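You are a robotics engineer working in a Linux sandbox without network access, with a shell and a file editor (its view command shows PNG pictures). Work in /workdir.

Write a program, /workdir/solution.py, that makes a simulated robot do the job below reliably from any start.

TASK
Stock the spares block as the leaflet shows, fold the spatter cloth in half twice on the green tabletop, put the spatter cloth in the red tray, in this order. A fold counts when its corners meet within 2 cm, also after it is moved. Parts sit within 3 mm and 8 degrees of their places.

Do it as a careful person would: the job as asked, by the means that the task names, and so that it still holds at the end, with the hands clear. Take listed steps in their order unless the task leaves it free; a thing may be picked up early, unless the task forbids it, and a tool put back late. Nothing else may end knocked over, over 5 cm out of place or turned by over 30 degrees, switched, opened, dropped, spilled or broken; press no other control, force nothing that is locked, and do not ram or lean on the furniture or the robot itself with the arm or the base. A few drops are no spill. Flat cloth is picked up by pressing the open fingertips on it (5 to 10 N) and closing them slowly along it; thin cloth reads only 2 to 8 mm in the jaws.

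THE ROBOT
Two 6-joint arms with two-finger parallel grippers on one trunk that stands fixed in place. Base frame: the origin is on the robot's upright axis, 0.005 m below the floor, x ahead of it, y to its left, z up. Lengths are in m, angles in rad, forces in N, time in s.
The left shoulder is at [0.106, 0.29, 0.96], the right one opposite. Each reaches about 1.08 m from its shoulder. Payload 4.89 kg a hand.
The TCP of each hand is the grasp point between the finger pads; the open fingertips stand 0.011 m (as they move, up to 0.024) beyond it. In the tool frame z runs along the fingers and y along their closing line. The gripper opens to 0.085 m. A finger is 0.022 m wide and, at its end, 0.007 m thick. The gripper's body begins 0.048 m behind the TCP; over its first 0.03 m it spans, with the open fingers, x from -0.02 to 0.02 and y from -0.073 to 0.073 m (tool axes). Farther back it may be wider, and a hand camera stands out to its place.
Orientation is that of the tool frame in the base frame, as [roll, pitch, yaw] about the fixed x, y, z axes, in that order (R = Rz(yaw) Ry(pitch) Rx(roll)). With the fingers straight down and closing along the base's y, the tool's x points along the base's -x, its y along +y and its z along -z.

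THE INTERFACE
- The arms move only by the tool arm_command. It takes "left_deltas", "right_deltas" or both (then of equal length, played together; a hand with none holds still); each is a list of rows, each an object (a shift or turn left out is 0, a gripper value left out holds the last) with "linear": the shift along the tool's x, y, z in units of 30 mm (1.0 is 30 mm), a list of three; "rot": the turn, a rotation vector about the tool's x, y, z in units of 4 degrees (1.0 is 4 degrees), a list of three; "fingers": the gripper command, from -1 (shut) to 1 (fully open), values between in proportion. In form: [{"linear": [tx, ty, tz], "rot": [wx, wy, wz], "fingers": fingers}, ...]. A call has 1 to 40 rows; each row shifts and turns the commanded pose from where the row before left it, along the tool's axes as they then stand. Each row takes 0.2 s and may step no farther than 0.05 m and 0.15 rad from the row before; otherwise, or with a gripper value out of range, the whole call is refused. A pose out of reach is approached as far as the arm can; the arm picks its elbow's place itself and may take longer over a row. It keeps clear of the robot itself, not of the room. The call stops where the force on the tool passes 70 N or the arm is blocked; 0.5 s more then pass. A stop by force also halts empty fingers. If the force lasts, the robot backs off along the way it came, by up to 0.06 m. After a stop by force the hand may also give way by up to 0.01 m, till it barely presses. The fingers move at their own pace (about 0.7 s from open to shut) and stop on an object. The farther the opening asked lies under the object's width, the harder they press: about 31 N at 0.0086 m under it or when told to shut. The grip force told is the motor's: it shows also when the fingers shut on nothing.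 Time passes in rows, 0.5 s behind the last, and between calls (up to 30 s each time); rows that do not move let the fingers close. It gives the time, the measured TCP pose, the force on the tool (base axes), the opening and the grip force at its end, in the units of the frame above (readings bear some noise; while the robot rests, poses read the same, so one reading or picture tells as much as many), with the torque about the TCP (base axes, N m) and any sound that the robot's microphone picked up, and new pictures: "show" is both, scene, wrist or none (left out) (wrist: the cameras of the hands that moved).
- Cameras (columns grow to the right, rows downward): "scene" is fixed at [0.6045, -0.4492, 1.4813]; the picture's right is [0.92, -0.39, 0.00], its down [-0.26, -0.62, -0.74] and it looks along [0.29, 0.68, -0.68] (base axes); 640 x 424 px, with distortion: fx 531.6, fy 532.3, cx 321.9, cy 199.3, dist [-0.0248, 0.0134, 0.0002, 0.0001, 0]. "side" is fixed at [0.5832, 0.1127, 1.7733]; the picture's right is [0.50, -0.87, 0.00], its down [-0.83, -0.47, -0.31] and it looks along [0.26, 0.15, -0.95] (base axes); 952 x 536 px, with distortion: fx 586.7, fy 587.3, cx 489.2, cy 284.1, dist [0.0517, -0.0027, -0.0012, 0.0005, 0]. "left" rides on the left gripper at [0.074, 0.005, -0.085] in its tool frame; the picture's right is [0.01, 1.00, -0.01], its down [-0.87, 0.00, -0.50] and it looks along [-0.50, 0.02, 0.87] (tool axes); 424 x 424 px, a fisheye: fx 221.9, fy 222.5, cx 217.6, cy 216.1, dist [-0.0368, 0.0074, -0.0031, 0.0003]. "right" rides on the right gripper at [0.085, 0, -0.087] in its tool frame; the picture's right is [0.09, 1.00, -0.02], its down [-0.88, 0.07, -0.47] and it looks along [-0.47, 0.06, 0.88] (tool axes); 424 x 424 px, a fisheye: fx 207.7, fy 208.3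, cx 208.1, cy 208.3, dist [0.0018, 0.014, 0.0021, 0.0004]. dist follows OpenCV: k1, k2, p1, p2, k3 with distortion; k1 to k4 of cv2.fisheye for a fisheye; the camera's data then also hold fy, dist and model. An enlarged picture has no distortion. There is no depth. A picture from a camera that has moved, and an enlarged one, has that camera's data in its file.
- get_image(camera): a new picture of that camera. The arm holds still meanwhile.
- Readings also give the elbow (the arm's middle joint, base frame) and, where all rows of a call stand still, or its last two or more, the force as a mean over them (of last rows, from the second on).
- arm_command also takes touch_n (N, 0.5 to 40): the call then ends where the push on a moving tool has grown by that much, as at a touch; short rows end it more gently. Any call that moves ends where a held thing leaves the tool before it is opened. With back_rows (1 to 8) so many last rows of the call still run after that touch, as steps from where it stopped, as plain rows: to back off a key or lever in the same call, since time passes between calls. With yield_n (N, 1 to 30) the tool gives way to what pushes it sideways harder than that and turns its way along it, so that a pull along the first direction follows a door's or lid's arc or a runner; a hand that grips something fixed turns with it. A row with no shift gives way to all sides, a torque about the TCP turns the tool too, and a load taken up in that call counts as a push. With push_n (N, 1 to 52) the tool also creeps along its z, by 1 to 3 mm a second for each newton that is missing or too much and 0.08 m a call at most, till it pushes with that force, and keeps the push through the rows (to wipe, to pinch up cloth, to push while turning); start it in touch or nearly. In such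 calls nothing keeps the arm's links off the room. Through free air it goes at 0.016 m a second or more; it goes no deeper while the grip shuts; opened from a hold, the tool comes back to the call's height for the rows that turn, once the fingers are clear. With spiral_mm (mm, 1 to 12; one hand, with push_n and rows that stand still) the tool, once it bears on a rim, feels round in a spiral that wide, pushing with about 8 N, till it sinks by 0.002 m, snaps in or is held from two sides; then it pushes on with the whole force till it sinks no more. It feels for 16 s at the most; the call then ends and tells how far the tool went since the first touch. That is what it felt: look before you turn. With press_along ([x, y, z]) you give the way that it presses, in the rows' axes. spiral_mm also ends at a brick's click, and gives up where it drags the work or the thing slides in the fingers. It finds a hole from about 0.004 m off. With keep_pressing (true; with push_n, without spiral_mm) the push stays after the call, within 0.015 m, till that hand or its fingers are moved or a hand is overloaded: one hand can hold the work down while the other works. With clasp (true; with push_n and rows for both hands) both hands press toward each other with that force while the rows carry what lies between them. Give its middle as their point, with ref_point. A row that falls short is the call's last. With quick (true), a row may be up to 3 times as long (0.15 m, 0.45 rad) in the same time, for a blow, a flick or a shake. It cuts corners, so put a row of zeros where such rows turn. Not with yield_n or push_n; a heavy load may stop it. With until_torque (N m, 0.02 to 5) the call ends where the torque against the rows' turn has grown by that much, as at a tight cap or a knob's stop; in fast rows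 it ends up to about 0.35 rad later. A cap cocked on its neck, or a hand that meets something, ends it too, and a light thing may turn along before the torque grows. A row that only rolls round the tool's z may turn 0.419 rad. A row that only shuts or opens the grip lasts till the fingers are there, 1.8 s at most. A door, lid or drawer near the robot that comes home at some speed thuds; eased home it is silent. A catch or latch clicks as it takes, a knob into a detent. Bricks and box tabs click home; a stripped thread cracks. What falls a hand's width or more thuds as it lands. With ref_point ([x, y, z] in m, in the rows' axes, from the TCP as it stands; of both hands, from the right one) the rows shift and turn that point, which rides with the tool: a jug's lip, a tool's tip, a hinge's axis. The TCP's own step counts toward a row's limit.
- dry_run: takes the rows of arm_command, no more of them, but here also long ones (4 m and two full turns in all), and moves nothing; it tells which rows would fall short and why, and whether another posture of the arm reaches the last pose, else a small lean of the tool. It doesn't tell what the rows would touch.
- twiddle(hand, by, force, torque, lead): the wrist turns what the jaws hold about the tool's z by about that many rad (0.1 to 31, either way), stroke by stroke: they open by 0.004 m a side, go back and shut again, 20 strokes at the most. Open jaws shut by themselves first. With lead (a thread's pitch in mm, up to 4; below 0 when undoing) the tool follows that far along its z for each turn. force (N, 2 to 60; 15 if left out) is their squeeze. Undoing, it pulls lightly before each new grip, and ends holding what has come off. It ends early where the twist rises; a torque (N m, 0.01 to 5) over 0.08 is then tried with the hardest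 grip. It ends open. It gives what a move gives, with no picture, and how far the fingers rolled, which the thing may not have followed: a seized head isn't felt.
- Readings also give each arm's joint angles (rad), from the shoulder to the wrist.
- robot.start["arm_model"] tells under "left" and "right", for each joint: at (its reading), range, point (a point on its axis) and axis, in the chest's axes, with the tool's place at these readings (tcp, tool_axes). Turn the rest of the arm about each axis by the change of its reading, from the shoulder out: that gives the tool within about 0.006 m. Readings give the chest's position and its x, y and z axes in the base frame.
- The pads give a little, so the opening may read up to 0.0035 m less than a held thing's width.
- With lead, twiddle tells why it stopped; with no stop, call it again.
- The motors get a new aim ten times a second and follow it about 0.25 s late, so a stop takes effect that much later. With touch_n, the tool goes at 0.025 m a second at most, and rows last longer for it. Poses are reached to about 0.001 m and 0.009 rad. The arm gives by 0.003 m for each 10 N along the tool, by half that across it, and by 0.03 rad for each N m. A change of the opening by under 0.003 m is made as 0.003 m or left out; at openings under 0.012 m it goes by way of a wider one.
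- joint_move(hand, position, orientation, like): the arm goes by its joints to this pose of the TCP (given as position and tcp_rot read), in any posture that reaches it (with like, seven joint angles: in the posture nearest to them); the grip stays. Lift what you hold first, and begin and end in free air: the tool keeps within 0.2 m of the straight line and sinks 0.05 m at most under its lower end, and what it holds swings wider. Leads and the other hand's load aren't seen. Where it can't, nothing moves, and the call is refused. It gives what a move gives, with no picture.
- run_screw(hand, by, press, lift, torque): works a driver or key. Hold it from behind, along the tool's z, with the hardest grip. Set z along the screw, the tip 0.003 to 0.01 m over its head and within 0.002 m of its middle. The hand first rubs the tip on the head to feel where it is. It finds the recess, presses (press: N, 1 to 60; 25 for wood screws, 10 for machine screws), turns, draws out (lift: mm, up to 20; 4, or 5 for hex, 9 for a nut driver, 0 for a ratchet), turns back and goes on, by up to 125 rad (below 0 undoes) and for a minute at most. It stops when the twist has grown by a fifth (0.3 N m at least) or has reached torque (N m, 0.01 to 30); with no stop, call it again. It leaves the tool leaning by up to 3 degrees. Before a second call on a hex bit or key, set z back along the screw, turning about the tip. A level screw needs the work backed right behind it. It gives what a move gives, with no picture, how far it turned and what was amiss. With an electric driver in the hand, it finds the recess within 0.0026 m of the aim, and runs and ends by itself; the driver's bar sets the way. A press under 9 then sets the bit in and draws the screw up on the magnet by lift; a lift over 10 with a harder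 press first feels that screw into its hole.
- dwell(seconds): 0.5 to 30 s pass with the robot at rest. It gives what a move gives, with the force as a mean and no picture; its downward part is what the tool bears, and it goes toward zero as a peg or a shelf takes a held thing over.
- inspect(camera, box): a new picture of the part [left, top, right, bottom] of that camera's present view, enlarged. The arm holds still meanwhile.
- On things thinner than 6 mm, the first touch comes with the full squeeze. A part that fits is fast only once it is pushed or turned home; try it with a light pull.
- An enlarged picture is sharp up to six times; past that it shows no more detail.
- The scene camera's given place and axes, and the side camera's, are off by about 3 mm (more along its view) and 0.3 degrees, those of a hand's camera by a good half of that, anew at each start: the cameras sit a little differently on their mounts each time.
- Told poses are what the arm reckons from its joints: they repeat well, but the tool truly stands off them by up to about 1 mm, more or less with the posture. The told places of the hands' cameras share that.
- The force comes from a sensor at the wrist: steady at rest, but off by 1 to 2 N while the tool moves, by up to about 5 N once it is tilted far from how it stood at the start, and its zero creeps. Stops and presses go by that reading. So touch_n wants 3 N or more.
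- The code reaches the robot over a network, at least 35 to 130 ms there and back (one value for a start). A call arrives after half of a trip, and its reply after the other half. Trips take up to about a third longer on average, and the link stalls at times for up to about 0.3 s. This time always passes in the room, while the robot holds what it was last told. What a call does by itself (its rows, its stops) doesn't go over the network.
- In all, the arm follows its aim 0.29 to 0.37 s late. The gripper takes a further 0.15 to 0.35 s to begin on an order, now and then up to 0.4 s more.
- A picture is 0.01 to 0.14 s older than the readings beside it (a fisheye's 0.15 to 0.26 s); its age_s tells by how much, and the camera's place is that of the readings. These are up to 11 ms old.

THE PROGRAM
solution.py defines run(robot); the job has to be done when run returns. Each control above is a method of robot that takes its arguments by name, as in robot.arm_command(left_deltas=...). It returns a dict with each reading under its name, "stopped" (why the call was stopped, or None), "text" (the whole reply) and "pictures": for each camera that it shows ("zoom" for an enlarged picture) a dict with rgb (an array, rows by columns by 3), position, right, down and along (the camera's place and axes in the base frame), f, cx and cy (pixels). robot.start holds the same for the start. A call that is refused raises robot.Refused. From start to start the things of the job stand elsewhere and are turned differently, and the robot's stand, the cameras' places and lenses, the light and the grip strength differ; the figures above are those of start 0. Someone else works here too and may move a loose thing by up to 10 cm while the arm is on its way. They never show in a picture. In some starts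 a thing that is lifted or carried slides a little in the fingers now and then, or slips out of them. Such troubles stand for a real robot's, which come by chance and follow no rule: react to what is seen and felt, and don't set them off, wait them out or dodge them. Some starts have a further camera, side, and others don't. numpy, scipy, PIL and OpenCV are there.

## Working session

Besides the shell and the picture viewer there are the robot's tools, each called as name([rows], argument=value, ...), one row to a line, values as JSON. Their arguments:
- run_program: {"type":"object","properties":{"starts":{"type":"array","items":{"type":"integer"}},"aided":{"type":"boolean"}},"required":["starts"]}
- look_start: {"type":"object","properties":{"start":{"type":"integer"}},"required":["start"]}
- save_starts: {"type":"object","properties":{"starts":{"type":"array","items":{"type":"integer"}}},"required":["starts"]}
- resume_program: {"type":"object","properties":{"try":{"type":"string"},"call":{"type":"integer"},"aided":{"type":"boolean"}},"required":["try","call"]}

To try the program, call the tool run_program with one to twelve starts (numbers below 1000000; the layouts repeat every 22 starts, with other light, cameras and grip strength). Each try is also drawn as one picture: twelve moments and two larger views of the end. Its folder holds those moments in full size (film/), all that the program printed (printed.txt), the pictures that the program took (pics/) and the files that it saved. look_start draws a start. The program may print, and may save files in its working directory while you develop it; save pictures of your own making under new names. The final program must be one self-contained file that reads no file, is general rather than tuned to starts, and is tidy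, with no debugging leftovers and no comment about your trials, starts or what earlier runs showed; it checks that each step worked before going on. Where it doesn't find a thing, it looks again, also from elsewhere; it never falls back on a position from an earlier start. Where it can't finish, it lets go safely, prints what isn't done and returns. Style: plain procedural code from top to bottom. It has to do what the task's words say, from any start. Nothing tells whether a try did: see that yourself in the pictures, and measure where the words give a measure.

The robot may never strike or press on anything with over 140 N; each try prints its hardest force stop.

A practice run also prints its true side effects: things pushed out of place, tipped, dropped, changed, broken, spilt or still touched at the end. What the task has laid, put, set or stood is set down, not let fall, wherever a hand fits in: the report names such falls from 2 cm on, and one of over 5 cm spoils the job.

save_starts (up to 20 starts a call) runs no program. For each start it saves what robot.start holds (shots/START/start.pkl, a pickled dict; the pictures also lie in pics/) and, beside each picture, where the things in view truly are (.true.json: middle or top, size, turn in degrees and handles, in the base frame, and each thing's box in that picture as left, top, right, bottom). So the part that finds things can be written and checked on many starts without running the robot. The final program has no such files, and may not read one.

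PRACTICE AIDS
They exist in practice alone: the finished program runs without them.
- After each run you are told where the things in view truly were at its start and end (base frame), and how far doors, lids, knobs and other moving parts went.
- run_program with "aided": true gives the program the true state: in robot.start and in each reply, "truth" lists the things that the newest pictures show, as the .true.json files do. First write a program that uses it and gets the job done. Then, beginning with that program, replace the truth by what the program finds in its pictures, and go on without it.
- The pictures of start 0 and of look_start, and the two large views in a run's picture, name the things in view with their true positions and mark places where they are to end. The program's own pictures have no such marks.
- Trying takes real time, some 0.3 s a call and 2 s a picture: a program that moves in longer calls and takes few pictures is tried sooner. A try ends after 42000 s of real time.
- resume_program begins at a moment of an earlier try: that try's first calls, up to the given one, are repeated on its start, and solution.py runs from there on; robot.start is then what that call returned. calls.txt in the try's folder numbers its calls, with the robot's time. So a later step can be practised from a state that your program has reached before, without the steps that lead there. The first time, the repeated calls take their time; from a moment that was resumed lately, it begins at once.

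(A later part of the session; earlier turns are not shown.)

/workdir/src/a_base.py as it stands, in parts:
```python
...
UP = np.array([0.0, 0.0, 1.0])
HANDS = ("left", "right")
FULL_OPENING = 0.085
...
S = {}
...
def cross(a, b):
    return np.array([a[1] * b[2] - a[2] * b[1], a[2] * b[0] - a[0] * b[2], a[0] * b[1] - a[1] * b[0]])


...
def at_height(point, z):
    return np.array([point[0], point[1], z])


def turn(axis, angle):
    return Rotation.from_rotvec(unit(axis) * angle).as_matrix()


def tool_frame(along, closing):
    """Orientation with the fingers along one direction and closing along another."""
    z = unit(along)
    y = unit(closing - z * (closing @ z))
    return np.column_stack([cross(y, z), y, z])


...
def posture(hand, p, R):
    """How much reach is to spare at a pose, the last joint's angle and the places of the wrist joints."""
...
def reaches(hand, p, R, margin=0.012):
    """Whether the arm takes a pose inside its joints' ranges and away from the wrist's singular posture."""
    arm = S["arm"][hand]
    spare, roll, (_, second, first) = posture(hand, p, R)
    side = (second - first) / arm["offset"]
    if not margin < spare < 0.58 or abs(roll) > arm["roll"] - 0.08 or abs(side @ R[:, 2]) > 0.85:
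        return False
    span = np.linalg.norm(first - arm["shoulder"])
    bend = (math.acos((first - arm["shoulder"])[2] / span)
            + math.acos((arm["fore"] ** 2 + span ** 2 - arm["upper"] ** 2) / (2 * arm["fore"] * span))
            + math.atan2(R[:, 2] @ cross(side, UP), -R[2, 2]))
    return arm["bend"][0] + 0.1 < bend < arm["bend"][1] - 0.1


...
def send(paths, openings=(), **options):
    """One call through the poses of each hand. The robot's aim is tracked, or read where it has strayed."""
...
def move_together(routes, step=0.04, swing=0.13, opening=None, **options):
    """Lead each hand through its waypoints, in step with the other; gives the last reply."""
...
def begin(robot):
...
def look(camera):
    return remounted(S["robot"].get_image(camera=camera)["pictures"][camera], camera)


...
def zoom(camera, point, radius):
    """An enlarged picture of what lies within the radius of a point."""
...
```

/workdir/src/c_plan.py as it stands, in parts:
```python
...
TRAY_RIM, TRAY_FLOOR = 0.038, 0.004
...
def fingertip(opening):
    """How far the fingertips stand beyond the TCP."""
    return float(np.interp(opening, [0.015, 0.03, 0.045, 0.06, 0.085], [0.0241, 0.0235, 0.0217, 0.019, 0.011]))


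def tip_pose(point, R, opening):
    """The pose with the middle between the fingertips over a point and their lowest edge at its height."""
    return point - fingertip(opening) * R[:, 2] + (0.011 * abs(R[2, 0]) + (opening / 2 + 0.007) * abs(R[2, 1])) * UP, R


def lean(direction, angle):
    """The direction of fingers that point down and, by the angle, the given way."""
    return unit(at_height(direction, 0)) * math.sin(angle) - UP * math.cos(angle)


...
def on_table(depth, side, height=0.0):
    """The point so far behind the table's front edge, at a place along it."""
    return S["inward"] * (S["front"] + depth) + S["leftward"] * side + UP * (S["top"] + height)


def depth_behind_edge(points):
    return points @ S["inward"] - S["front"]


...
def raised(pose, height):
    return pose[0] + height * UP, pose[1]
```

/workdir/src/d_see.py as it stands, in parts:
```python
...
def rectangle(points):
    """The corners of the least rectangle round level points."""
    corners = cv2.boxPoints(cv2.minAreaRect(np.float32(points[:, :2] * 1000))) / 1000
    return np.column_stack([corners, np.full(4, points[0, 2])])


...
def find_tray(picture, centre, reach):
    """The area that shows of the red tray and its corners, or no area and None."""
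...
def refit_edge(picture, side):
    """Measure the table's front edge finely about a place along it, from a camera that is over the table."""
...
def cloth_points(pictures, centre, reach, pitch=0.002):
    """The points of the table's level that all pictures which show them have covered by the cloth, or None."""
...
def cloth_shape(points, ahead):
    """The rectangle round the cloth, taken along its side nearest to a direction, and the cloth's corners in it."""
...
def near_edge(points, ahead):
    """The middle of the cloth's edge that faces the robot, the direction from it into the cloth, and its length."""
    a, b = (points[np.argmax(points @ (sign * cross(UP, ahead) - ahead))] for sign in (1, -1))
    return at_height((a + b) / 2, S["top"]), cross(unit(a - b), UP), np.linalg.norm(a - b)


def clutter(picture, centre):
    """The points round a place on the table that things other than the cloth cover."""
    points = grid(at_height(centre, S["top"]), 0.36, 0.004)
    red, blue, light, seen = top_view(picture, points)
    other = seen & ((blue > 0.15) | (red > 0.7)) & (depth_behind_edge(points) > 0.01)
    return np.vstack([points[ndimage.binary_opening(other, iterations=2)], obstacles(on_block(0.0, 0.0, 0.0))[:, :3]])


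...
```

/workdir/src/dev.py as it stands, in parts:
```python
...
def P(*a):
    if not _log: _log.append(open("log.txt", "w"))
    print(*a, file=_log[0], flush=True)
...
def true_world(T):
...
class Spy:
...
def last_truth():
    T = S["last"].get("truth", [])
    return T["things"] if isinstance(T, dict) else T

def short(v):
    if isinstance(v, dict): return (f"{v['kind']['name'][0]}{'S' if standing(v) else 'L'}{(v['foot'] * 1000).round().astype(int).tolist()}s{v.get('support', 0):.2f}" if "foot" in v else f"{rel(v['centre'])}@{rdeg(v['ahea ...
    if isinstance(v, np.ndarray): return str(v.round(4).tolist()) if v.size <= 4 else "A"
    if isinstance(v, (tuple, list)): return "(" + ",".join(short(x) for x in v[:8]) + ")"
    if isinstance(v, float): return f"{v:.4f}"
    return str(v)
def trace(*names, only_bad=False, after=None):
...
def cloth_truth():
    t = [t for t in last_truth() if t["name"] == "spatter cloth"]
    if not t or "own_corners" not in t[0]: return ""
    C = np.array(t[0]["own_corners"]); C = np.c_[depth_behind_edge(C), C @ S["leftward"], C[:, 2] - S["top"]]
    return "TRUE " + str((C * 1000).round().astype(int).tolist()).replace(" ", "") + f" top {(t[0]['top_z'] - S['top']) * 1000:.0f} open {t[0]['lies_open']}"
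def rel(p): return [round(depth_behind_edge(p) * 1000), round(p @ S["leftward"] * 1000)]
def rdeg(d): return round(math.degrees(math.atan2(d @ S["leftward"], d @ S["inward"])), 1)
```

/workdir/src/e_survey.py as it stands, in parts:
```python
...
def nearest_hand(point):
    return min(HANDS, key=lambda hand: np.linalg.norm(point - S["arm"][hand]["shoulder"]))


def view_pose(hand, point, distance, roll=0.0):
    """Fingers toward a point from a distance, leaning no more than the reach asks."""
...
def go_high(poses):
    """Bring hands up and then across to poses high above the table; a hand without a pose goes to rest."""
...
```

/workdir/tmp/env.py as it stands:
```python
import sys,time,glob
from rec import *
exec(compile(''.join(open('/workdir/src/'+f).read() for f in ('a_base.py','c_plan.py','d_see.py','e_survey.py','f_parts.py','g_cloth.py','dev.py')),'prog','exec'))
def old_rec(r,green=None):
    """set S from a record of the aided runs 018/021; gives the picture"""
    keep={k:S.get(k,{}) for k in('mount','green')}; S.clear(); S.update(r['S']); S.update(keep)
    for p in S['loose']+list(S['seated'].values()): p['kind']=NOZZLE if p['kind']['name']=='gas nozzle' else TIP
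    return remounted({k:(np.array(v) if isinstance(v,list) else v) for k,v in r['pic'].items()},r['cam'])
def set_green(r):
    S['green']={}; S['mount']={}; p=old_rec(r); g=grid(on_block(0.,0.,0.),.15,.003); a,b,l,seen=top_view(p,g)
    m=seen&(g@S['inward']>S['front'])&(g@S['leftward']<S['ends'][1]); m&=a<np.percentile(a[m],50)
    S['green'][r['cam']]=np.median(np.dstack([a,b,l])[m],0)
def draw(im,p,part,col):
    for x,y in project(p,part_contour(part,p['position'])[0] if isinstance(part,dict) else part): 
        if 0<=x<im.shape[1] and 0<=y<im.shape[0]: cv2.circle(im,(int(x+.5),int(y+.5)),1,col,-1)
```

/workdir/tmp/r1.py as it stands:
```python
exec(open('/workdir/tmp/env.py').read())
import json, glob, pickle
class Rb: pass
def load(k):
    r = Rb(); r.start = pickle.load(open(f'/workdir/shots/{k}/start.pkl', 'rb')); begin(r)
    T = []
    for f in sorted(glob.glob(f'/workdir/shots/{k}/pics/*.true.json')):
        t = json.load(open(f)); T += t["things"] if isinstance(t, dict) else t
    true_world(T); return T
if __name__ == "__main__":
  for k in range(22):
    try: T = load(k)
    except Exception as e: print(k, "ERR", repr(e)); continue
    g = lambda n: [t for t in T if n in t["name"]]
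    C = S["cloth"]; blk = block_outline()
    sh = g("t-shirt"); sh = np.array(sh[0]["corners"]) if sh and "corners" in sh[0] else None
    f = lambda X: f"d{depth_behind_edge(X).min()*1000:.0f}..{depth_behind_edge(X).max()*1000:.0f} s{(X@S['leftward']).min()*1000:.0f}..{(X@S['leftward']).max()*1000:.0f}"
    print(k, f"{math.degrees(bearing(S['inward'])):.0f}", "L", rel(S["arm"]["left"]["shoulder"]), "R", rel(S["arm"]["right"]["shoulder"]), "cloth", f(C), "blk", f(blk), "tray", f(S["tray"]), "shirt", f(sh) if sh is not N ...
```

```bash
cd /workdir && cp src/g_cloth.py tmp/g_cloth_pinch.py && sed -i 's/spare < 0.58 or/spare < 0.6 or/' src/a_base.py && cat > src/g_cloth.py <<'E'


# ---------------------------------------------------------------- handling the cloth

# The cloth is slid over the table's edge and clamped there, one finger under it and one on it.
# An edge of the cloth is (middle, direction into the cloth, length).
# A hold gives for each hand how far to the left of the middle it clamps, and how far it is swung round.
OVERHANG, EDGE_GAP, CLAMP_TILT, CLAMP_OPENING, CORNER_INSET = 0.03, 0.005, 1.0, 0.06, 0.03
OUTWARD = {"left": 1, "right": -1}


def holding_cloth(hands):
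    return all(0.0005 < S["width"][hand] < 0.012 for hand in hands)


def leaning(hand, pose_at, least):
    """Of the poses that a function gives for a lean, the first that the arm reaches from the least lean on."""
    poses = [pose_at(tilt) for tilt in np.arange(least, least + 1.2, 0.05)]
    return next((pose for pose in poses if reaches(hand, *pose)), poses[0])


def lift_hands(hands, height):
    move_together({hand: [raised(S["aim"][hand], height)] for hand in hands}, step=0.02)


def see_cloth(hand):
    """Look at the cloth from above; notes what is round it and gives its shape."""
    for height in (0.16 + np.ptp(S["cloth"] @ S["inward"]) / 2, 0.34, 0.38):
        centre = at_height(rectangle(S["cloth"]).mean(0), S["top"])
        spot = on_table(max(depth_behind_edge(centre) + 0.03, 0.12), centre @ S["leftward"])
        go_high({hand: view_pose(hand, spot, height)})
        picture = look(hand)
        points = cloth_points([picture], centre, 0.4)
        if points is not None:
            shape = cloth_shape(points, S["inward"])
            S["cloth"], S["clutter"] = shape["outline"], clutter(picture, centre)
            if np.linalg.norm(shape["centre"] - centre) < 0.05:
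                refit_edge(picture, centre @ S["leftward"])
                return shape
    raise RuntimeError("the cloth was not found")


def expect_cloth(edge, length):
    middle, inward, width = edge
    S["cloth"] = np.array([middle + u * length * inward + v * width / 2 * cross(UP, inward)
                           for u, v in ((0, -1), (1, -1), (1, 1), (0, 1))])


def clamp_pose(hand, hold, edge, ahead, height, tilt):
    """A hand's pose with its fingertips so far ahead of an edge and above it."""
    (middle, inward, _), (aside, swing) = edge, hold[hand]
    left, way = cross(UP, inward), turn(UP, swing) @ inward
    clamping = tool_frame(lean(way, CLAMP_TILT), OUTWARD[hand] * lean(way, CLAMP_TILT + math.pi / 2))

    def pose_at(tilt):
        R = turn(left, CLAMP_TILT - tilt) @ clamping
        return middle + aside * left + ahead * inward + height * UP - fingertip(0) * R[:, 2], R
    return leaning(hand, pose_at, tilt) if tilt < CLAMP_TILT else pose_at(tilt)


def best_hold(asides, side):
    """The least swung hold that the arms can take at a place along the table's edge, or None."""
    edge = (on_table(0, side), S["inward"], 0)
    for swing in (0, -0.15, -0.3, -0.45, -0.6):
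        hold = {hand: (aside, swing) for hand, aside in asides.items()}
        if all(reaches(hand, *clamp_pose(hand, hold, edge, *point)) for hand in hold
               for point in ((-0.06, 0.1, CLAMP_TILT), (0, 0, CLAMP_TILT), (0, 0.1, CLAMP_TILT))):
            return hold
    return None


def best_side(asides, wanted, length, width):
    """The place along the table's edge where a cloth of this size lies clear of other things and is easy to clamp."""
    others = S["clutter"][depth_behind_edge(S["clutter"]) < length] @ S["leftward"]

    def cost(side):
        hold, gap = best_hold(asides, side), np.abs(others - side).min(initial=1) - width / 2
        swing = -min(swing for _, swing in hold.values()) if hold else 100
        return 8 * max(0.03 - gap, 0) + abs(side - wanted) + 0.5 * swing
    return min(wanted + np.arange(-0.2, 0.201, 0.01), key=cost)


def slide_cloth(presses, closing, opening, pivot, goals):
    """Press the open fingers of each hand on a point of the cloth and lead a pivot through goals (point, angle)."""
    def route(hand, closing):
        poses = []
        for goal, angle in [(pivot, 0)] + goals:
            point, line = goal + turn(UP, angle) @ (presses[hand] - pivot), turn(UP, angle) @ closing
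            away = cross(line, UP) * np.sign(cross(line, UP) @ (point - S["arm"][hand]["shoulder"]))
            poses.append(leaning(hand, lambda tilt: tip_pose(point, tool_frame(lean(away, tilt), line), opening), 0))
        return poses

    routes = {hand: min((route(hand, closing), route(hand, -closing)),
                        key=lambda poses: max(abs(posture(hand, *pose)[1]) for pose in poses)) for hand in presses}
    move_together({hand: [raised(poses[0], height) for height in (0.12, 0.025, 0.01)] for hand, poses in routes.items()},
                  opening=opening)
    send({hand: [S["aim"][hand]] * 7 for hand in routes}, push_n=4)
    move_together({hand: [raised(pose, (S["aim"][hand][0] - poses[0][0])[2]) for pose in poses[1:]]
                   for hand, poses in routes.items()}, step=0.006, swing=0.07, push_n=4)
    lift_hands(routes, 0.04)
    S["cloth"] = goals[-1][0] + (S["cloth"] - pivot) @ turn(UP, goals[-1][1]).T


def angle_to_inward(direction):
    return math.atan2(-direction @ S["leftward"], direction @ S["inward"])


def corner_asides(width):
    return {hand: OUTWARD[hand] * (width / 2 - CORNER_INSET) for hand in HANDS}


def pull_to_edge(shape):
    """With a hand on each near corner, draw the flat cloth over the table's edge."""
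    middle, inward, width = near_edge(shape["outline"], shape["ahead"])
    side = best_side(corner_asides(width), middle @ S["leftward"], shape["length"] - OVERHANG, width)
    presses = {hand: middle + 0.052 * inward + OUTWARD[hand] * (width / 2 - 0.035) * cross(UP, inward) for hand in HANDS}
    go_high({hand: view_pose(hand, point, 0.25) for hand, point in presses.items()})
    slide_cloth(presses, cross(UP, inward), 0.03, middle, [(on_table(-OVERHANG, side), angle_to_inward(inward))])


def turn_to_edge(hand, shape, along):
    """Turn the folded cloth so that a direction in it points away from the robot, with its near end over the edge."""
    centre, length, angle = shape["centre"], np.ptp(shape["outline"] @ along), angle_to_inward(along)
    side = best_side({hand: 0}, centre @ S["leftward"], length, 0.2)
    goals = [(on_table(length / 2 + 0.01, side), angle)] * (abs(angle) > 0.3)
    goals.append((on_table(((centre - shape["outline"]) @ along).max() - OVERHANG, side), angle))
    slide_cloth({hand: centre}, along, FULL_OPENING, centre, goals)


def carry_cloth(hold, edge, path, **options):
    """Lead the hands along a path of (ahead, height, lean) from an edge; whether they still hold the cloth."""
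    reply = move_together({hand: [clamp_pose(hand, hold, edge, *point) for point in path] for hand in hold}, **options)
    return not reply["stopped"] and holding_cloth(hold)


def clamp_overhang(hold, edge):
    """Clamp an edge that stands over the table's; gives how far the fingertips reach into the cloth, or None."""
    bite = min(-depth_behind_edge(edge[0] + aside * cross(UP, edge[1])) - EDGE_GAP - 0.011 * abs(math.sin(swing))
               for aside, swing in hold.values())
    go_high({hand: clamp_pose(hand, hold, edge, -0.04, 0.14, 0.7) for hand in hold})
    carry_cloth(hold, edge, [(-0.04, 0.05, CLAMP_TILT), (-0.025, 0.01, CLAMP_TILT), (bite - 0.012, 0.002, CLAMP_TILT)],
                opening=CLAMP_OPENING)
    carry_cloth(hold, edge, [(bite, 0.002, CLAMP_TILT)], step=0.004, touch_n=4)
    send({hand: [S["aim"][hand]] for hand in hold}, [0])
    if holding_cloth(hold):
        return bite
    send({hand: [S["aim"][hand]] for hand in hold}, [CLAMP_OPENING])
    carry_cloth(hold, edge, [(-0.025, 0.01, CLAMP_TILT), (-0.04, 0.05, CLAMP_TILT)])
    return None


def release_cloth(hands, back):
    """Open the fingers with the lower ones staying in place, and draw them off the cloth by a shift."""
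    paths = {}
    for hand in hands:
        p, R = S["aim"][hand]
        paths[hand] = [(p + shift * R[:, 1] * np.sign(R[2, 1]), R) for shift in (0.002, 0.005, 0.008, 0.008)]
    send(paths, [0.019])
    move_together({hand: [(path[-1][0] + back + height * UP, path[-1][1]) for height in (0, 0.05)]
                   for hand, path in paths.items()}, step=0.01)


def lower_edge(hands, expected):
    """The edge of the cloth's half that lies on the table, as the hands over it see it, or None."""
    points = cloth_points([look(hand) for hand in hands], expected[0], 0.22)
    if points is None:
        return None
    middle, inward, length = near_edge(points, expected[1])
    return (middle, inward, expected[2]) if abs(length - expected[2]) < 0.06 and inward @ expected[1] > 0.9 else None


def fold(hold, edge, length):
    """Hang the cloth from its near edge, lay its lower half down away from the robot and bring the edge back."""
    bite = clamp_overhang(hold, edge)
    if bite is None:
        return
    hang = length - bite
    laid = (on_table(0.03, edge[0] @ S["leftward"]), S["inward"], edge[2])
    held = (carry_cloth(hold, laid, [(-0.03, 0.04, CLAMP_TILT), (0.05, 0.16, 0.5), (0.05, hang + 0.025, 0.1),
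                                     (-0.005, hang + 0.025, 0.0)], step=0.02)
            and carry_cloth(hold, laid, [(-0.005, hang + 0.005, 0.0), (0.035, hang - 0.035, 0.0), (0.15, 0.115, 0.1),
                                         (0.09, 0.1, 0.4)], step=0.012))
    laid = held and lower_edge(hold, laid) or laid
    carry_cloth(hold, laid, [(bite + 0.028, 0.07, 0.7), (bite + 0.006, 0.035, 0.85), (bite, 0.013, 0.9)], step=0.012)
    release_cloth(hold, -0.04 * laid[1])
    expect_cloth(laid, length / 2)


def tray_place(hand, length, width):
    """The near edge of a cloth of this size that lies in the middle of the tray."""
    middle = at_height(S["tray"].mean(0), S["top"] + TRAY_FLOOR)
    ahead = max(map(unit, S["tray"] - np.roll(S["tray"], 1, 0)), key=lambda side: side @ (middle - S["arm"][hand]["shoulder"]))
    return middle - length / 2 * ahead, ahead, width


def see_tray(hand):
    """Look at the tray from above and note its place; gives the picture."""
    for height in (0.24, 0.3, 0.36):
        middle = S["tray"].mean(0)
        go_high({hand: view_pose(hand, middle - 0.05 * S["inward"], height)})
        picture = look(hand)
        area, corners = find_tray(picture, middle, 0.35)
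        if area and np.linalg.norm(corners[1:3] - corners[:2], axis=1).min() > 0.15:
            S["tray"] = corners
            if np.linalg.norm(corners.mean(0) - middle) < 0.04:
                return picture
    raise RuntimeError("the red tray was not found")
E
cat > src/x16.py <<'E'

def st(): return cloth_truth() + f" w {S['width']['left'] * 1000:.1f} {S['width']['right'] * 1000:.1f} g {S['grip']['left']:.0f} {S['grip']['right']:.0f}"
_le = lower_edge
def lower_edge(hands, e):
    r = _le(hands, e); P("lower", rel(e[0]), r and (rel(r[0]), rdeg(r[1]))); return r
def peek(hold):
    c = np.mean([S["pose"][h][0] for h in hold], 0)
    zoom("scene", c * [1, 1, 0.5] + [0, 0, S["top"] / 2] + 0.03 * S["inward"], 0.2); P("  peek", st())
_cc = carry_cloth
def carry_cloth(hold, edge, path, **k):
    r = _cc(hold, edge, path, **k)
    err = max(np.linalg.norm(S["pose"][h][0] - clamp_pose(h, hold, edge, *path[-1])[0]) for h in hold)
    if err > 0.003: P("  SHORT", S["robot"].n, round(err * 1000), path[-1])
    if all(S["width"][h] < 0.012 for h in hold): peek(hold)
    return r
_co = clamp_overhang
def clamp_overhang(hold, edge):
    r = _co(hold, edge); P(S["robot"].n, "clamp", short(list(hold.values())), rel(edge[0]), rdeg(edge[1]), short(edge[2]), "->", short(r), st()); return r
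trace("see_cloth", "see_tray", after=st)
trace("go", only_bad=True)
def start(robot):
    begin(Spy(robot))
    S["robot"].get_image(camera="scene"); true_world(last_truth()); S["loose"] = []
    return nearest_hand(S["tray"].mean(0))
E
cp src/x16.py src/dev2.py; sed -i 's#src/dev.py src/\$1.py#src/dev.py $(for x in "$@"; do echo src/$x.py; done)#' mk
cat > src/x16.py <<'E'

def run(robot):
    hand = start(robot)
    pull_to_edge(see_cloth(hand))
    shape = see_cloth(hand); edge = near_edge(shape["outline"], shape["ahead"])
    fold(best_hold(corner_asides(edge[2]), edge[0] @ S["leftward"]), edge, shape["length"])
    shape = see_cloth(hand)
    if shape["fill"] < 0.88 or shape["length"] > 0.2: return
    turn_to_edge(hand, shape, cross(UP, shape["ahead"]))
    shape = see_cloth(hand); edge = near_edge(shape["outline"], shape["ahead"])
    fold(best_hold({hand: 0}, edge[0] @ S["leftward"]), (edge[0], shape["ahead"], edge[2]), shape["length"])
    shape = see_cloth(hand)
E
./mk dev2 x16
```

```text
(no output)
```

resume_program(try="023_start3", call=251, aided=true)

```text
start 3: the program ran to its end; ended at 514 s after 18 calls; force stops 0; side effects: none; picture: runs/032_start3/film.png
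truly, at the start (base frame, m): spares block middle [0.808, 0.37, 0.766], turned -88.0 degrees; gas nozzle middle [0.734, 0.411, 0.769], turned -30.0 degrees; contact tip middle [0.747, 0.266, 0.75], turned 69.0 degrees; gas nozzle middle [0.728, 0.49, 0.769], turned -54.0 degrees; contact tip middle [0.697, 0.226, 0.75], turned 79.0 degrees; gas nozzle middle [0.744, 0.35, 0.769], turned -34.0 degrees; contact tip middle [0.792, 0.183, 0.75], turned 87.0 degrees; gas nozzle middle [0.682, 0.306, 0.769], turned -128.0 degrees; contact tip middle [0.913, 0.191, 0.75], turned 83.0 degrees; spatter cloth middle [0.88, 0.034, 0.745], its own corners [[0.741, 0.181, 0.745], [0.726, -0.097, 0.746], [1.019, -0.097, 0.745], [1.028, 0.147, 0.745]], 97% lying open; green tabletop top [0.934, -0.369, 0.744], turned -96.0 degrees; red tray top [0.994, 0.322, 0.748], turned -112.0 degrees; water bottle middle [0.57, 0.681, 0.88], turned 150.0 degrees; blue work t-shirt middle [0.749, -0.38, 0.766], its own corners (two of the hem, then the upper outer ends) [[0.843, -0.191, 0.745], [0.752, -0.323, 0.745], [0.86, -0.426, 0.756], [0.837, -0.263, 0.76]], the middle of its top edge [0.747, -0.543, 0.785], 23% lying open
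truly, at the end (base frame, m): spares block middle [0.808, 0.37, 0.766], turned -88.0 degrees; gas nozzle middle [0.828, 0.351, 0.791], turned 45.0 degrees; contact tip middle [0.79, 0.31, 0.777], turned 154.0 degrees; gas nozzle middle [0.827, 0.391, 0.791], turned -24.0 degrees; contact tip middle [0.786, 0.429, 0.777], turned 121.0 degrees; gas nozzle middle [0.83, 0.311, 0.791], turned -33.0 degrees; contact tip middle [0.787, 0.389, 0.777], turned 148.0 degrees; gas nozzle middle [0.826, 0.43, 0.791], turned 23.0 degrees; contact tip middle [0.789, 0.35, 0.777], turned 61.0 degrees; spatter cloth middle [0.746, 0.044, 0.743], its own corners [[0.623, 0.196, 0.723], [0.591, -0.081, 0.726], [0.875, -0.096, 0.745], [0.896, 0.158, 0.745]], 94% lying open; green tabletop top [0.934, -0.369, 0.744], turned -96.0 degrees; red tray top [0.994, 0.322, 0.748], turned -112.0 degrees
```

```bash
cd /workdir && N=30 W=260 ./show 1 5 0.6
```

```text
3 476 see_cloth (left) -> [260, 128]@2.7 311x283 f0.94 TRUE [[100,260,1],[114,-19,2],[404,11,1],[389,255,1]] top 25 open 0.97 w 25.1 85.1 g 0 0
10 497 see_cloth (left) -> [135, 120]@-0.3 290x281 f0.96 TRUE [[-10,260,-21],[-13,-19,-18],[271,-4,1],[266,251,1]] top 13 open 0.94 w 30.0 30.0 g 0 0
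16 clamp ((0.1052,0),(-0.1052,0)) [-6, 123] -1.7 0.2704 -> None TRUE [[-10,260,-21],[-13,-19,-18],[271,-4,1],[266,251,1]] top 13 open 0.94 w 60.1 60.1 g 0 0
18 514 see_cloth (left) -> [135, 118]@-1.0 289x282 f0.96 TRUE [[-11,260,-21],[-14,-19,-18],[270,-4,1],[265,251,1]] top 13 open 0.94 w 60.1 60.1 g 0 0
```

View /workdir/tmp/m.png

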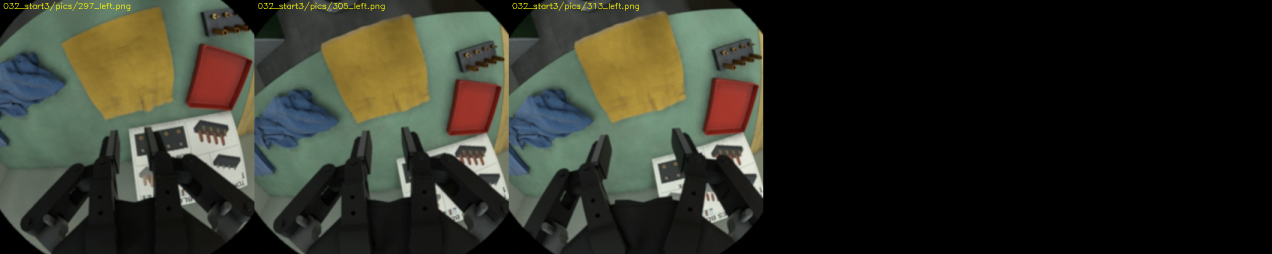

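```bash
cd /workdir && cat > src/x17.py <<'E'

def run(robot):
    hand = start(robot)
    shape = see_cloth(hand)
    middle, inward, width = near_edge(shape["outline"], shape["ahead"])
    presses = {hand: middle + 0.042 * inward + OUTWARD[hand] * (width / 2 - 0.035) * cross(UP, inward) for hand in HANDS}
    go_high({hand: view_pose(hand, point, 0.25) for hand, point in presses.items()})
    global lift_hands
    real = lift_hands; lift_hands = lambda *a: None
    side = middle @ S["leftward"]
    def pk(tag): zoom("scene", on_table(0, side), 0.15); P(S["robot"].n, tag, st())
    def shift(d): move_together({h: [(S["aim"][h][0] + d * S["inward"], S["aim"][h][1])] for h in HANDS}, step=0.005, push_n=4)
    slide_cloth(presses, cross(UP, inward), 0.045, middle, [(on_table(-0.012, side), angle_to_inward(inward))]); pk("12")
    for o in (16, 20, 24): shift(-0.004); pk(o)
    shift(0.034); pk("back -10")
    send({h: [S["aim"][h]] * 5 for h in HANDS}, [0.045, 0.041, 0.037, 0.033], push_n=6); pk("arch")
    shift(-0.03); pk("20")
    shift(-0.007); pk("27")
    real(HANDS, 0.06); pk("lifted")
E
./mk dev2 x17
```

```text
(no output)
```

resume_program(try="023_start3", call=251, aided=true)

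```text
start 3: the program ran to its end; ended at 501 s after 25 calls; force stops 0; side effects: none; picture: runs/033_start3/film.png
truly, at the start (base frame, m): spares block middle [0.808, 0.37, 0.766], turned -88.0 degrees; gas nozzle middle [0.734, 0.411, 0.769], turned -30.0 degrees; contact tip middle [0.747, 0.266, 0.75], turned 69.0 degrees; gas nozzle middle [0.728, 0.49, 0.769], turned -54.0 degrees; contact tip middle [0.697, 0.226, 0.75], turned 79.0 degrees; gas nozzle middle [0.744, 0.35, 0.769], turned -34.0 degrees; contact tip middle [0.792, 0.183, 0.75], turned 87.0 degrees; gas nozzle middle [0.682, 0.306, 0.769], turned -128.0 degrees; contact tip middle [0.913, 0.191, 0.75], turned 83.0 degrees; spatter cloth middle [0.88, 0.034, 0.745], its own corners [[0.741, 0.181, 0.745], [0.726, -0.097, 0.746], [1.019, -0.097, 0.745], [1.028, 0.147, 0.745]], 97% lying open; green tabletop top [0.934, -0.369, 0.744], turned -96.0 degrees; red tray top [0.994, 0.322, 0.748], turned -112.0 degrees; water bottle middle [0.57, 0.681, 0.88], turned 150.0 degrees; blue work t-shirt middle [0.749, -0.38, 0.766], its own corners (two of the hem, then the upper outer ends) [[0.843, -0.191, 0.745], [0.752, -0.323, 0.745], [0.86, -0.426, 0.756], [0.837, -0.263, 0.76]], the middle of its top edge [0.747, -0.543, 0.785], 23% lying open
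truly, at the end (base frame, m): spares block middle [0.808, 0.37, 0.766], turned -88.0 degrees; gas nozzle middle [0.828, 0.351, 0.791], turned 45.0 degrees; contact tip middle [0.79, 0.31, 0.777], turned 154.0 degrees; gas nozzle middle [0.827, 0.391, 0.791], turned -24.0 degrees; contact tip middle [0.786, 0.429, 0.777], turned 121.0 degrees; gas nozzle middle [0.83, 0.311, 0.791], turned -33.0 degrees; contact tip middle [0.787, 0.389, 0.777], turned 148.0 degrees; gas nozzle middle [0.826, 0.43, 0.791], turned 23.0 degrees; contact tip middle [0.789, 0.35, 0.777], turned 61.0 degrees; spatter cloth middle [0.748, 0.047, 0.744], its own corners [[0.621, 0.196, 0.725], [0.591, -0.077, 0.733], [0.879, -0.093, 0.745], [0.897, 0.163, 0.745]], 96% lying open; green tabletop top [0.934, -0.369, 0.744], turned -96.0 degrees; red tray top [0.994, 0.322, 0.748], turned -112.0 degrees; blue work t-shirt middle [0.749, -0.38, 0.766], its own corners (two of the hem, then the upper outer ends) [[0.843, -0.191, 0.745], [0.752, -0.323, 0.745], [0.86, -0.426, 0.756], [0.837, -0.263, 0.76]], the middle of its top edge [0.747, -0.543, 0.785], 23% lying open; red tray middle [0.994, 0.322, 0.761], turned -112.0 degrees
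```

```bash
cd /workdir && N=9 W=260 ./show 1 3 0.8
```

```text
3 476 see_cloth (left) -> [260, 128]@2.7 311x283 f0.94 TRUE [[100,260,1],[114,-19,2],[404,11,1],[389,255,1]] top 25 open 0.97 w 25.1 85.1 g 0 0
9 12 TRUE [[-13,260,0],[-9,-19,2],[282,-2,1],[274,255,1]] top 12 open 0.98 w 45.2 45.5 g 0 0
11 16 TRUE [[-16,260,-3],[-13,-18,0],[278,-2,1],[271,254,1]] top 12 open 0.97 w 45.2 45.5 g 1 1
13 20 TRUE [[-20,260,-4],[-17,-18,-1],[274,-3,1],[267,254,1]] top 12 open 0.98 w 45.2 45.5 g 1 1
15 24 TRUE [[-24,260,-2],[-22,-18,-1],[270,-3,1],[263,253,1]] top 12 open 0.97 w 45.2 45.5 g 1 0
17 back -10 TRUE [[8,260,1],[11,-18,2],[274,-6,1],[266,255,1]] top 16 open 0.9 w 45.2 45.5 g 1 0
19 arch TRUE [[9,256,1],[12,-12,2],[274,-6,1],[267,256,1]] top 16 open 0.89 w 32.0 31.7 g 0 1
21 20 TRUE [[-21,255,0],[-17,-12,-1],[271,-4,1],[266,256,1]] top 10 open 0.97 w 32.0 31.4 g 0 0
23 27 TRUE [[-27,255,0],[-24,-12,0],[266,-1,1],[259,256,1]] top 11 open 0.96 w 32.0 31.7 g 1 1
25 lifted TRUE [[-20,260,-19],[-22,-15,-11],[266,-1,1],[258,256,1]] top 11 open 0.96 w 32.0 34.0 g 0 0
```

View /workdir/tmp/m.png

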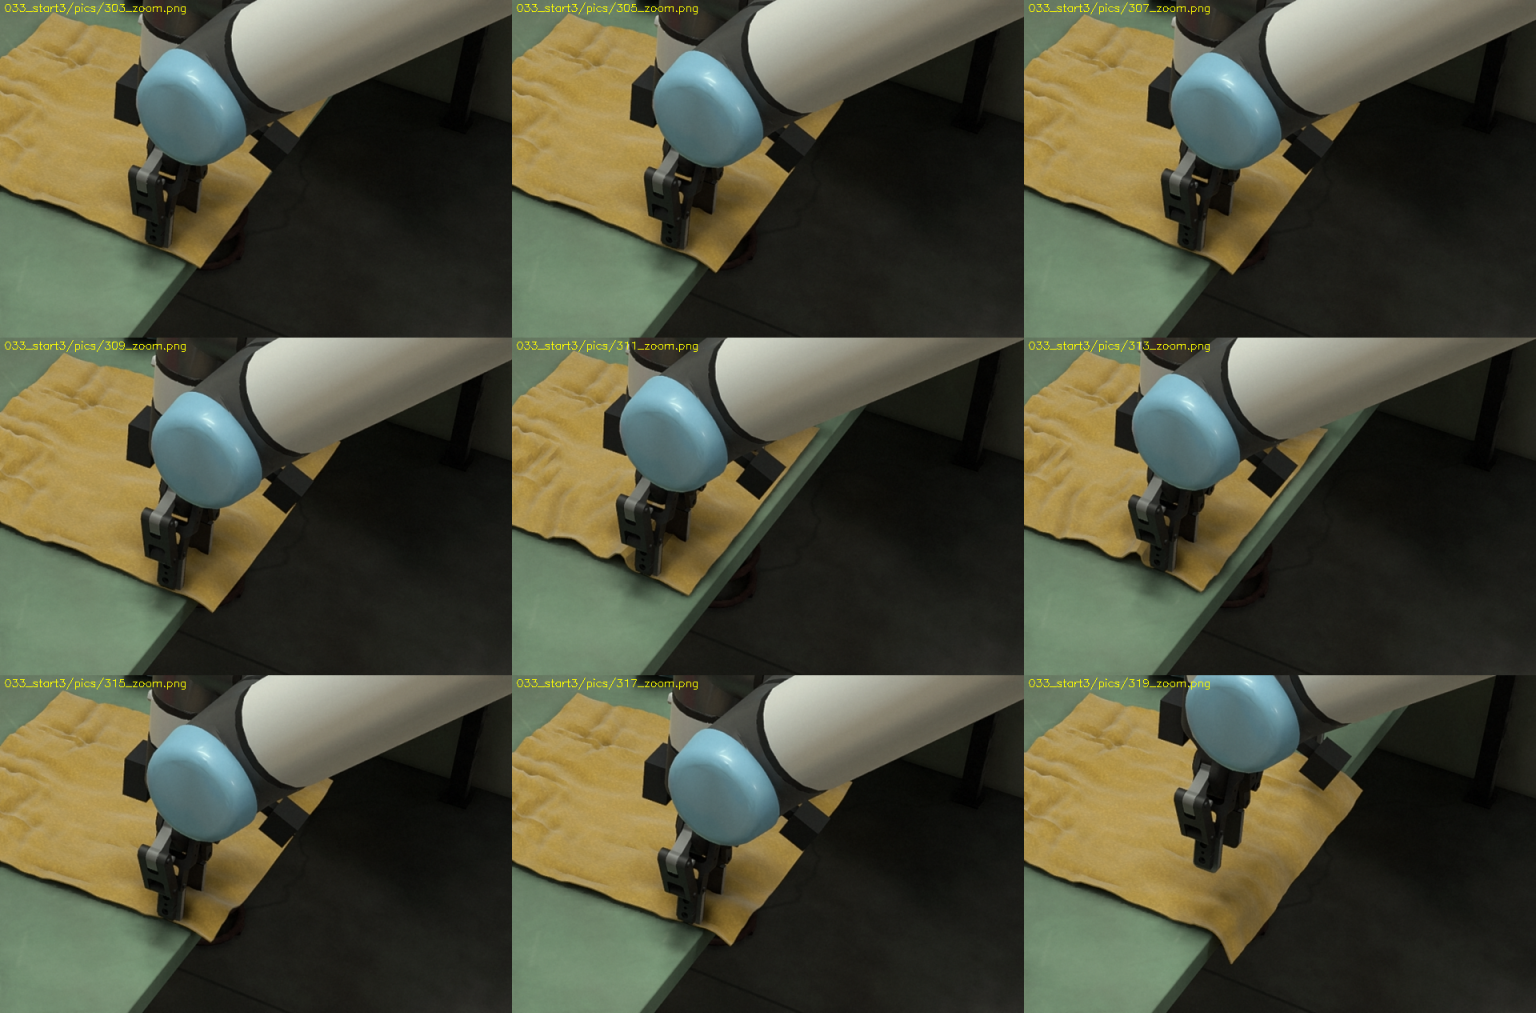

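```bash
cd /workdir && python - <<'E'
p='src/g_cloth.py'; s=open(p).read()
def rep(a,b):
    global s
    assert a in s, a
    s=s.replace(a,b)
rep("OVERHANG, EDGE_GAP, CLAMP_TILT, CLAMP_OPENING, CORNER_INSET = 0.03, 0.005, 1.0, 0.06, 0.03","FLAT_OVERHANG, OVERHANG, EDGE_GAP, CLAMP_TILT, CLAMP_OPENING, CORNER_INSET = 0.021, 0.027, 0.003, 1.0, 0.048, 0.03")
rep('''def clamp_pose(hand, hold, edge, ahead, height, tilt):
    """A hand's pose with its fingertips so far''','''def clamp_pose(hand, hold, edge, ahead, height, tilt, opening=0.0):
    """A hand's pose with its lower fingertip so far''')
rep('''        return middle + aside * left + ahead * inward + height * UP - fingertip(0) * R[:, 2], R''','''        tip = middle + aside * left + ahead * inward + height * UP
        return tip + R @ [0, OUTWARD[hand] * opening / 2, -fingertip(opening)], R''')
rep('shape["length"] - OVERHANG, width)','shape["length"] - FLAT_OVERHANG, width)')
rep('[(on_table(-OVERHANG, side), angle_to','[(on_table(-FLAT_OVERHANG, side), angle_to')
rep('middle + 0.052 * inward','middle + 0.042 * inward')
a=s.index("def clamp_overhang"); b=s.index("def lower_edge")
s=s[:a]+'''def work_fingers(hold, edge, path):
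    """Move the hands and their fingers together through a path of (ahead, height, lean, opening), a row each."""
    send({hand: [clamp_pose(hand, hold, edge, *point) for point in path] for hand in hold}, [point[3] for point in path])


def clamp_overhang(hold, edge):
    """Clamp an edge that stands over the table's; gives how far the fingertips reach into the cloth, or None."""
    rim = (on_table(-EDGE_GAP - max(0.011 * abs(math.sin(swing)) for _, swing in hold.values()), edge[0] @ S["leftward"]),
           S["inward"], edge[2])
    way_in = [(ahead, height, CLAMP_TILT, CLAMP_OPENING) for ahead, height in ((-0.05, 0.03), (-0.04, -0.02), (-0.01, -0.024))]
    go_high({hand: clamp_pose(hand, hold, rim, -0.05, 0.14, 0.7) for hand in hold})
    carry_cloth(hold, rim, way_in, opening=CLAMP_OPENING)
    carry_cloth(hold, rim, [(0, *way_in[-1][1:])], step=0.003, touch_n=4)
    work_fingers(hold, rim, [(0, -opening / 2, CLAMP_TILT, opening) for opening in np.linspace(CLAMP_OPENING, 0.016, 9)])
    work_fingers(hold, rim, [(0, 0.002, CLAMP_TILT, 0)] * 4)
    if holding_cloth(hold):
        return (rim[0] - edge[0]) @ S["inward"]
    work_fingers(hold, rim, [(0, 0, CLAMP_TILT, 0.02)] * 3)
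    carry_cloth(hold, rim, [(-0.04, 0, CLAMP_TILT, 0.02), way_in[0]])
    return None


def release_cloth(hold, edge, ahead, height, tilt):
    """Open the fingers with the lower ones staying in place, and draw them out from under the cloth."""
    work_fingers(hold, edge, [(ahead, height, tilt, opening) for opening in (0.012, 0.016, 0.02, 0.02)])
    carry_cloth(hold, edge, [(-0.015, height + rise, tilt, 0.02) for rise in (0, 0.05)], step=0.01)


'''+s[b:]
rep("release_cloth(hold, -0.04 * laid[1])","release_cloth(hold, laid, bite, 0.013, 0.9)")
open(p,'w').write(s)
p='src/dev2.py'; s=open(p).read()
s+='''_wf = work_fingers
def work_fingers(hold, edge, path):
    if path[0][3] == CLAMP_OPENING:
        for h in hold: zoom(h, clamp_pose(h, hold, edge, 0, 0, 1.0)[0] + 0.02 * S["pose"][h][1][:, 2], 0.05)
    _wf(hold, edge, path)
    if path[-1][3] == 0:
        for h in hold: zoom(h, S["pose"][h][0] + 0.02 * S["pose"][h][1][:, 2], 0.05)
'''
open(p,'w').write(s)
E
./mk dev2 x16
```

```text
(no output)
```

resume_program(try="023_start3", call=251, aided=true)

```text
start 3: the program ran to its end; ended at 582 s after 58 calls; force stops 0; side effects: none; picture: runs/034_start3/film.png
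truly, at the start (base frame, m): spares block middle [0.808, 0.37, 0.766], turned -88.0 degrees; gas nozzle middle [0.734, 0.411, 0.769], turned -30.0 degrees; contact tip middle [0.747, 0.266, 0.75], turned 69.0 degrees; gas nozzle middle [0.728, 0.49, 0.769], turned -54.0 degrees; contact tip middle [0.697, 0.226, 0.75], turned 79.0 degrees; gas nozzle middle [0.744, 0.35, 0.769], turned -34.0 degrees; contact tip middle [0.792, 0.183, 0.75], turned 87.0 degrees; gas nozzle middle [0.682, 0.306, 0.769], turned -128.0 degrees; contact tip middle [0.913, 0.191, 0.75], turned 83.0 degrees; spatter cloth middle [0.88, 0.034, 0.745], its own corners [[0.741, 0.181, 0.745], [0.726, -0.097, 0.746], [1.019, -0.097, 0.745], [1.028, 0.147, 0.745]], 97% lying open; green tabletop top [0.934, -0.369, 0.744], turned -96.0 degrees; red tray top [0.994, 0.322, 0.748], turned -112.0 degrees; water bottle middle [0.57, 0.681, 0.88], turned 150.0 degrees; blue work t-shirt middle [0.749, -0.38, 0.766], its own corners (two of the hem, then the upper outer ends) [[0.843, -0.191, 0.745], [0.752, -0.323, 0.745], [0.86, -0.426, 0.756], [0.837, -0.263, 0.76]], the middle of its top edge [0.747, -0.543, 0.785], 23% lying open
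truly, at the end (base frame, m): spares block middle [0.808, 0.37, 0.766], turned -88.0 degrees; gas nozzle middle [0.828, 0.351, 0.791], turned 45.0 degrees; contact tip middle [0.79, 0.31, 0.777], turned 154.0 degrees; gas nozzle middle [0.827, 0.391, 0.791], turned -24.0 degrees; contact tip middle [0.786, 0.429, 0.777], turned 121.0 degrees; gas nozzle middle [0.83, 0.311, 0.791], turned -33.0 degrees; contact tip middle [0.787, 0.389, 0.777], turned 148.0 degrees; gas nozzle middle [0.826, 0.43, 0.791], turned 23.0 degrees; contact tip middle [0.789, 0.35, 0.777], turned 61.0 degrees; spatter cloth middle [0.718, 0.033, 0.752], its own corners [[0.674, 0.123, 0.745], [0.667, 0.119, 0.746], [0.667, 0.093, 0.748], [0.65, 0.077, 0.745]], 28% lying open; green tabletop top [0.934, -0.369, 0.744], turned -96.0 degrees; red tray top [0.994, 0.322, 0.748], turned -112.0 degrees; red tray middle [0.994, 0.322, 0.761], turned -112.0 degrees
```

```bash
cd /workdir && N=30 W=260 ./show 1 6 0.6
```

```text
3 475 see_cloth (left) -> [260, 126]@2.7 310x282 f0.95 TRUE [[100,260,1],[114,-19,2],[404,11,1],[389,255,1]] top 25 open 0.97 w 25.1 85.1 g 0 0
10 496 see_cloth (left) -> [137, 120]@-0.2 302x283 f0.96 TRUE [[-9,260,-9],[-10,-20,-6],[279,-5,1],[274,250,1]] top 12 open 0.96 w 30.0 30.0 g 0 0
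21 clamp ((0.1079,0),(-0.1079,0)) [-10, 121] -0.7 0.2759 -> 0.0068 TRUE [[-11,260,8],[-12,-19,8],[278,-7,1],[273,249,1]] top 12 open 0.96 w 1.7 1.7 g 28 28
  peek TRUE [[27,260,331],[27,-18,332],[2,-4,39],[5,245,42]] top 332 open 0.11 w 1.7 1.7 g 28 28
  peek TRUE [[116,260,110],[118,-18,111],[44,-9,5],[50,255,1]] top 111 open 0.48 w 1.7 1.7 g 27 28
lower [30, 121] None
  peek TRUE [[27,260,20],[27,-19,19],[45,-9,1],[50,255,1]] top 21 open 0.49 w 1.7 1.7 g 28 28
34 532 see_cloth (left) -> [79, 118]@-0.1 157x284 f0.99 TRUE [[5,260,1],[4,-19,1],[32,-9,1],[38,255,1]] top 14 open 0.52 w 20.1 20.1 g 0 0
40 549 see_cloth (left) -> [117, 118]@2.1 284x158 f0.98 TRUE [[257,197,1],[-22,189,0],[-12,162,1],[253,165,1]] top 14 open 0.53 w 84.8 20.1 g 0 0
47 clamp ((0,0)) [-21, 113] 2.1 0.1548 -> 0.0180 TRUE [[257,197,1],[-23,188,3],[-12,162,5],[253,166,1]] top 14 open 0.52 w 2.3 20.1 g 27 0
  peek TRUE [[11,187,26],[41,188,303],[23,162,295],[16,151,22]] top 304 open 0.08 w 2.3 20.1 g 28 0
  peek TRUE [[39,194,1],[94,183,99],[110,161,101],[22,144,2]] top 114 open 0.3 w 2.3 20.1 g 28 0
lower [30, 113] ([27, 118], -8.9)
  peek TRUE [[39,192,1],[33,185,1],[36,161,6],[23,144,1]] top 27 open 0.28 w 2.3 20.1 g 28 0
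58 582 see_cloth (left) -> [96, 112]@-3.0 151x163 f0.94 TRUE [[42,193,1],[36,188,2],[38,162,4],[23,145,1]] top 26 open 0.28 w 20.1 20.1 g 0 0
```

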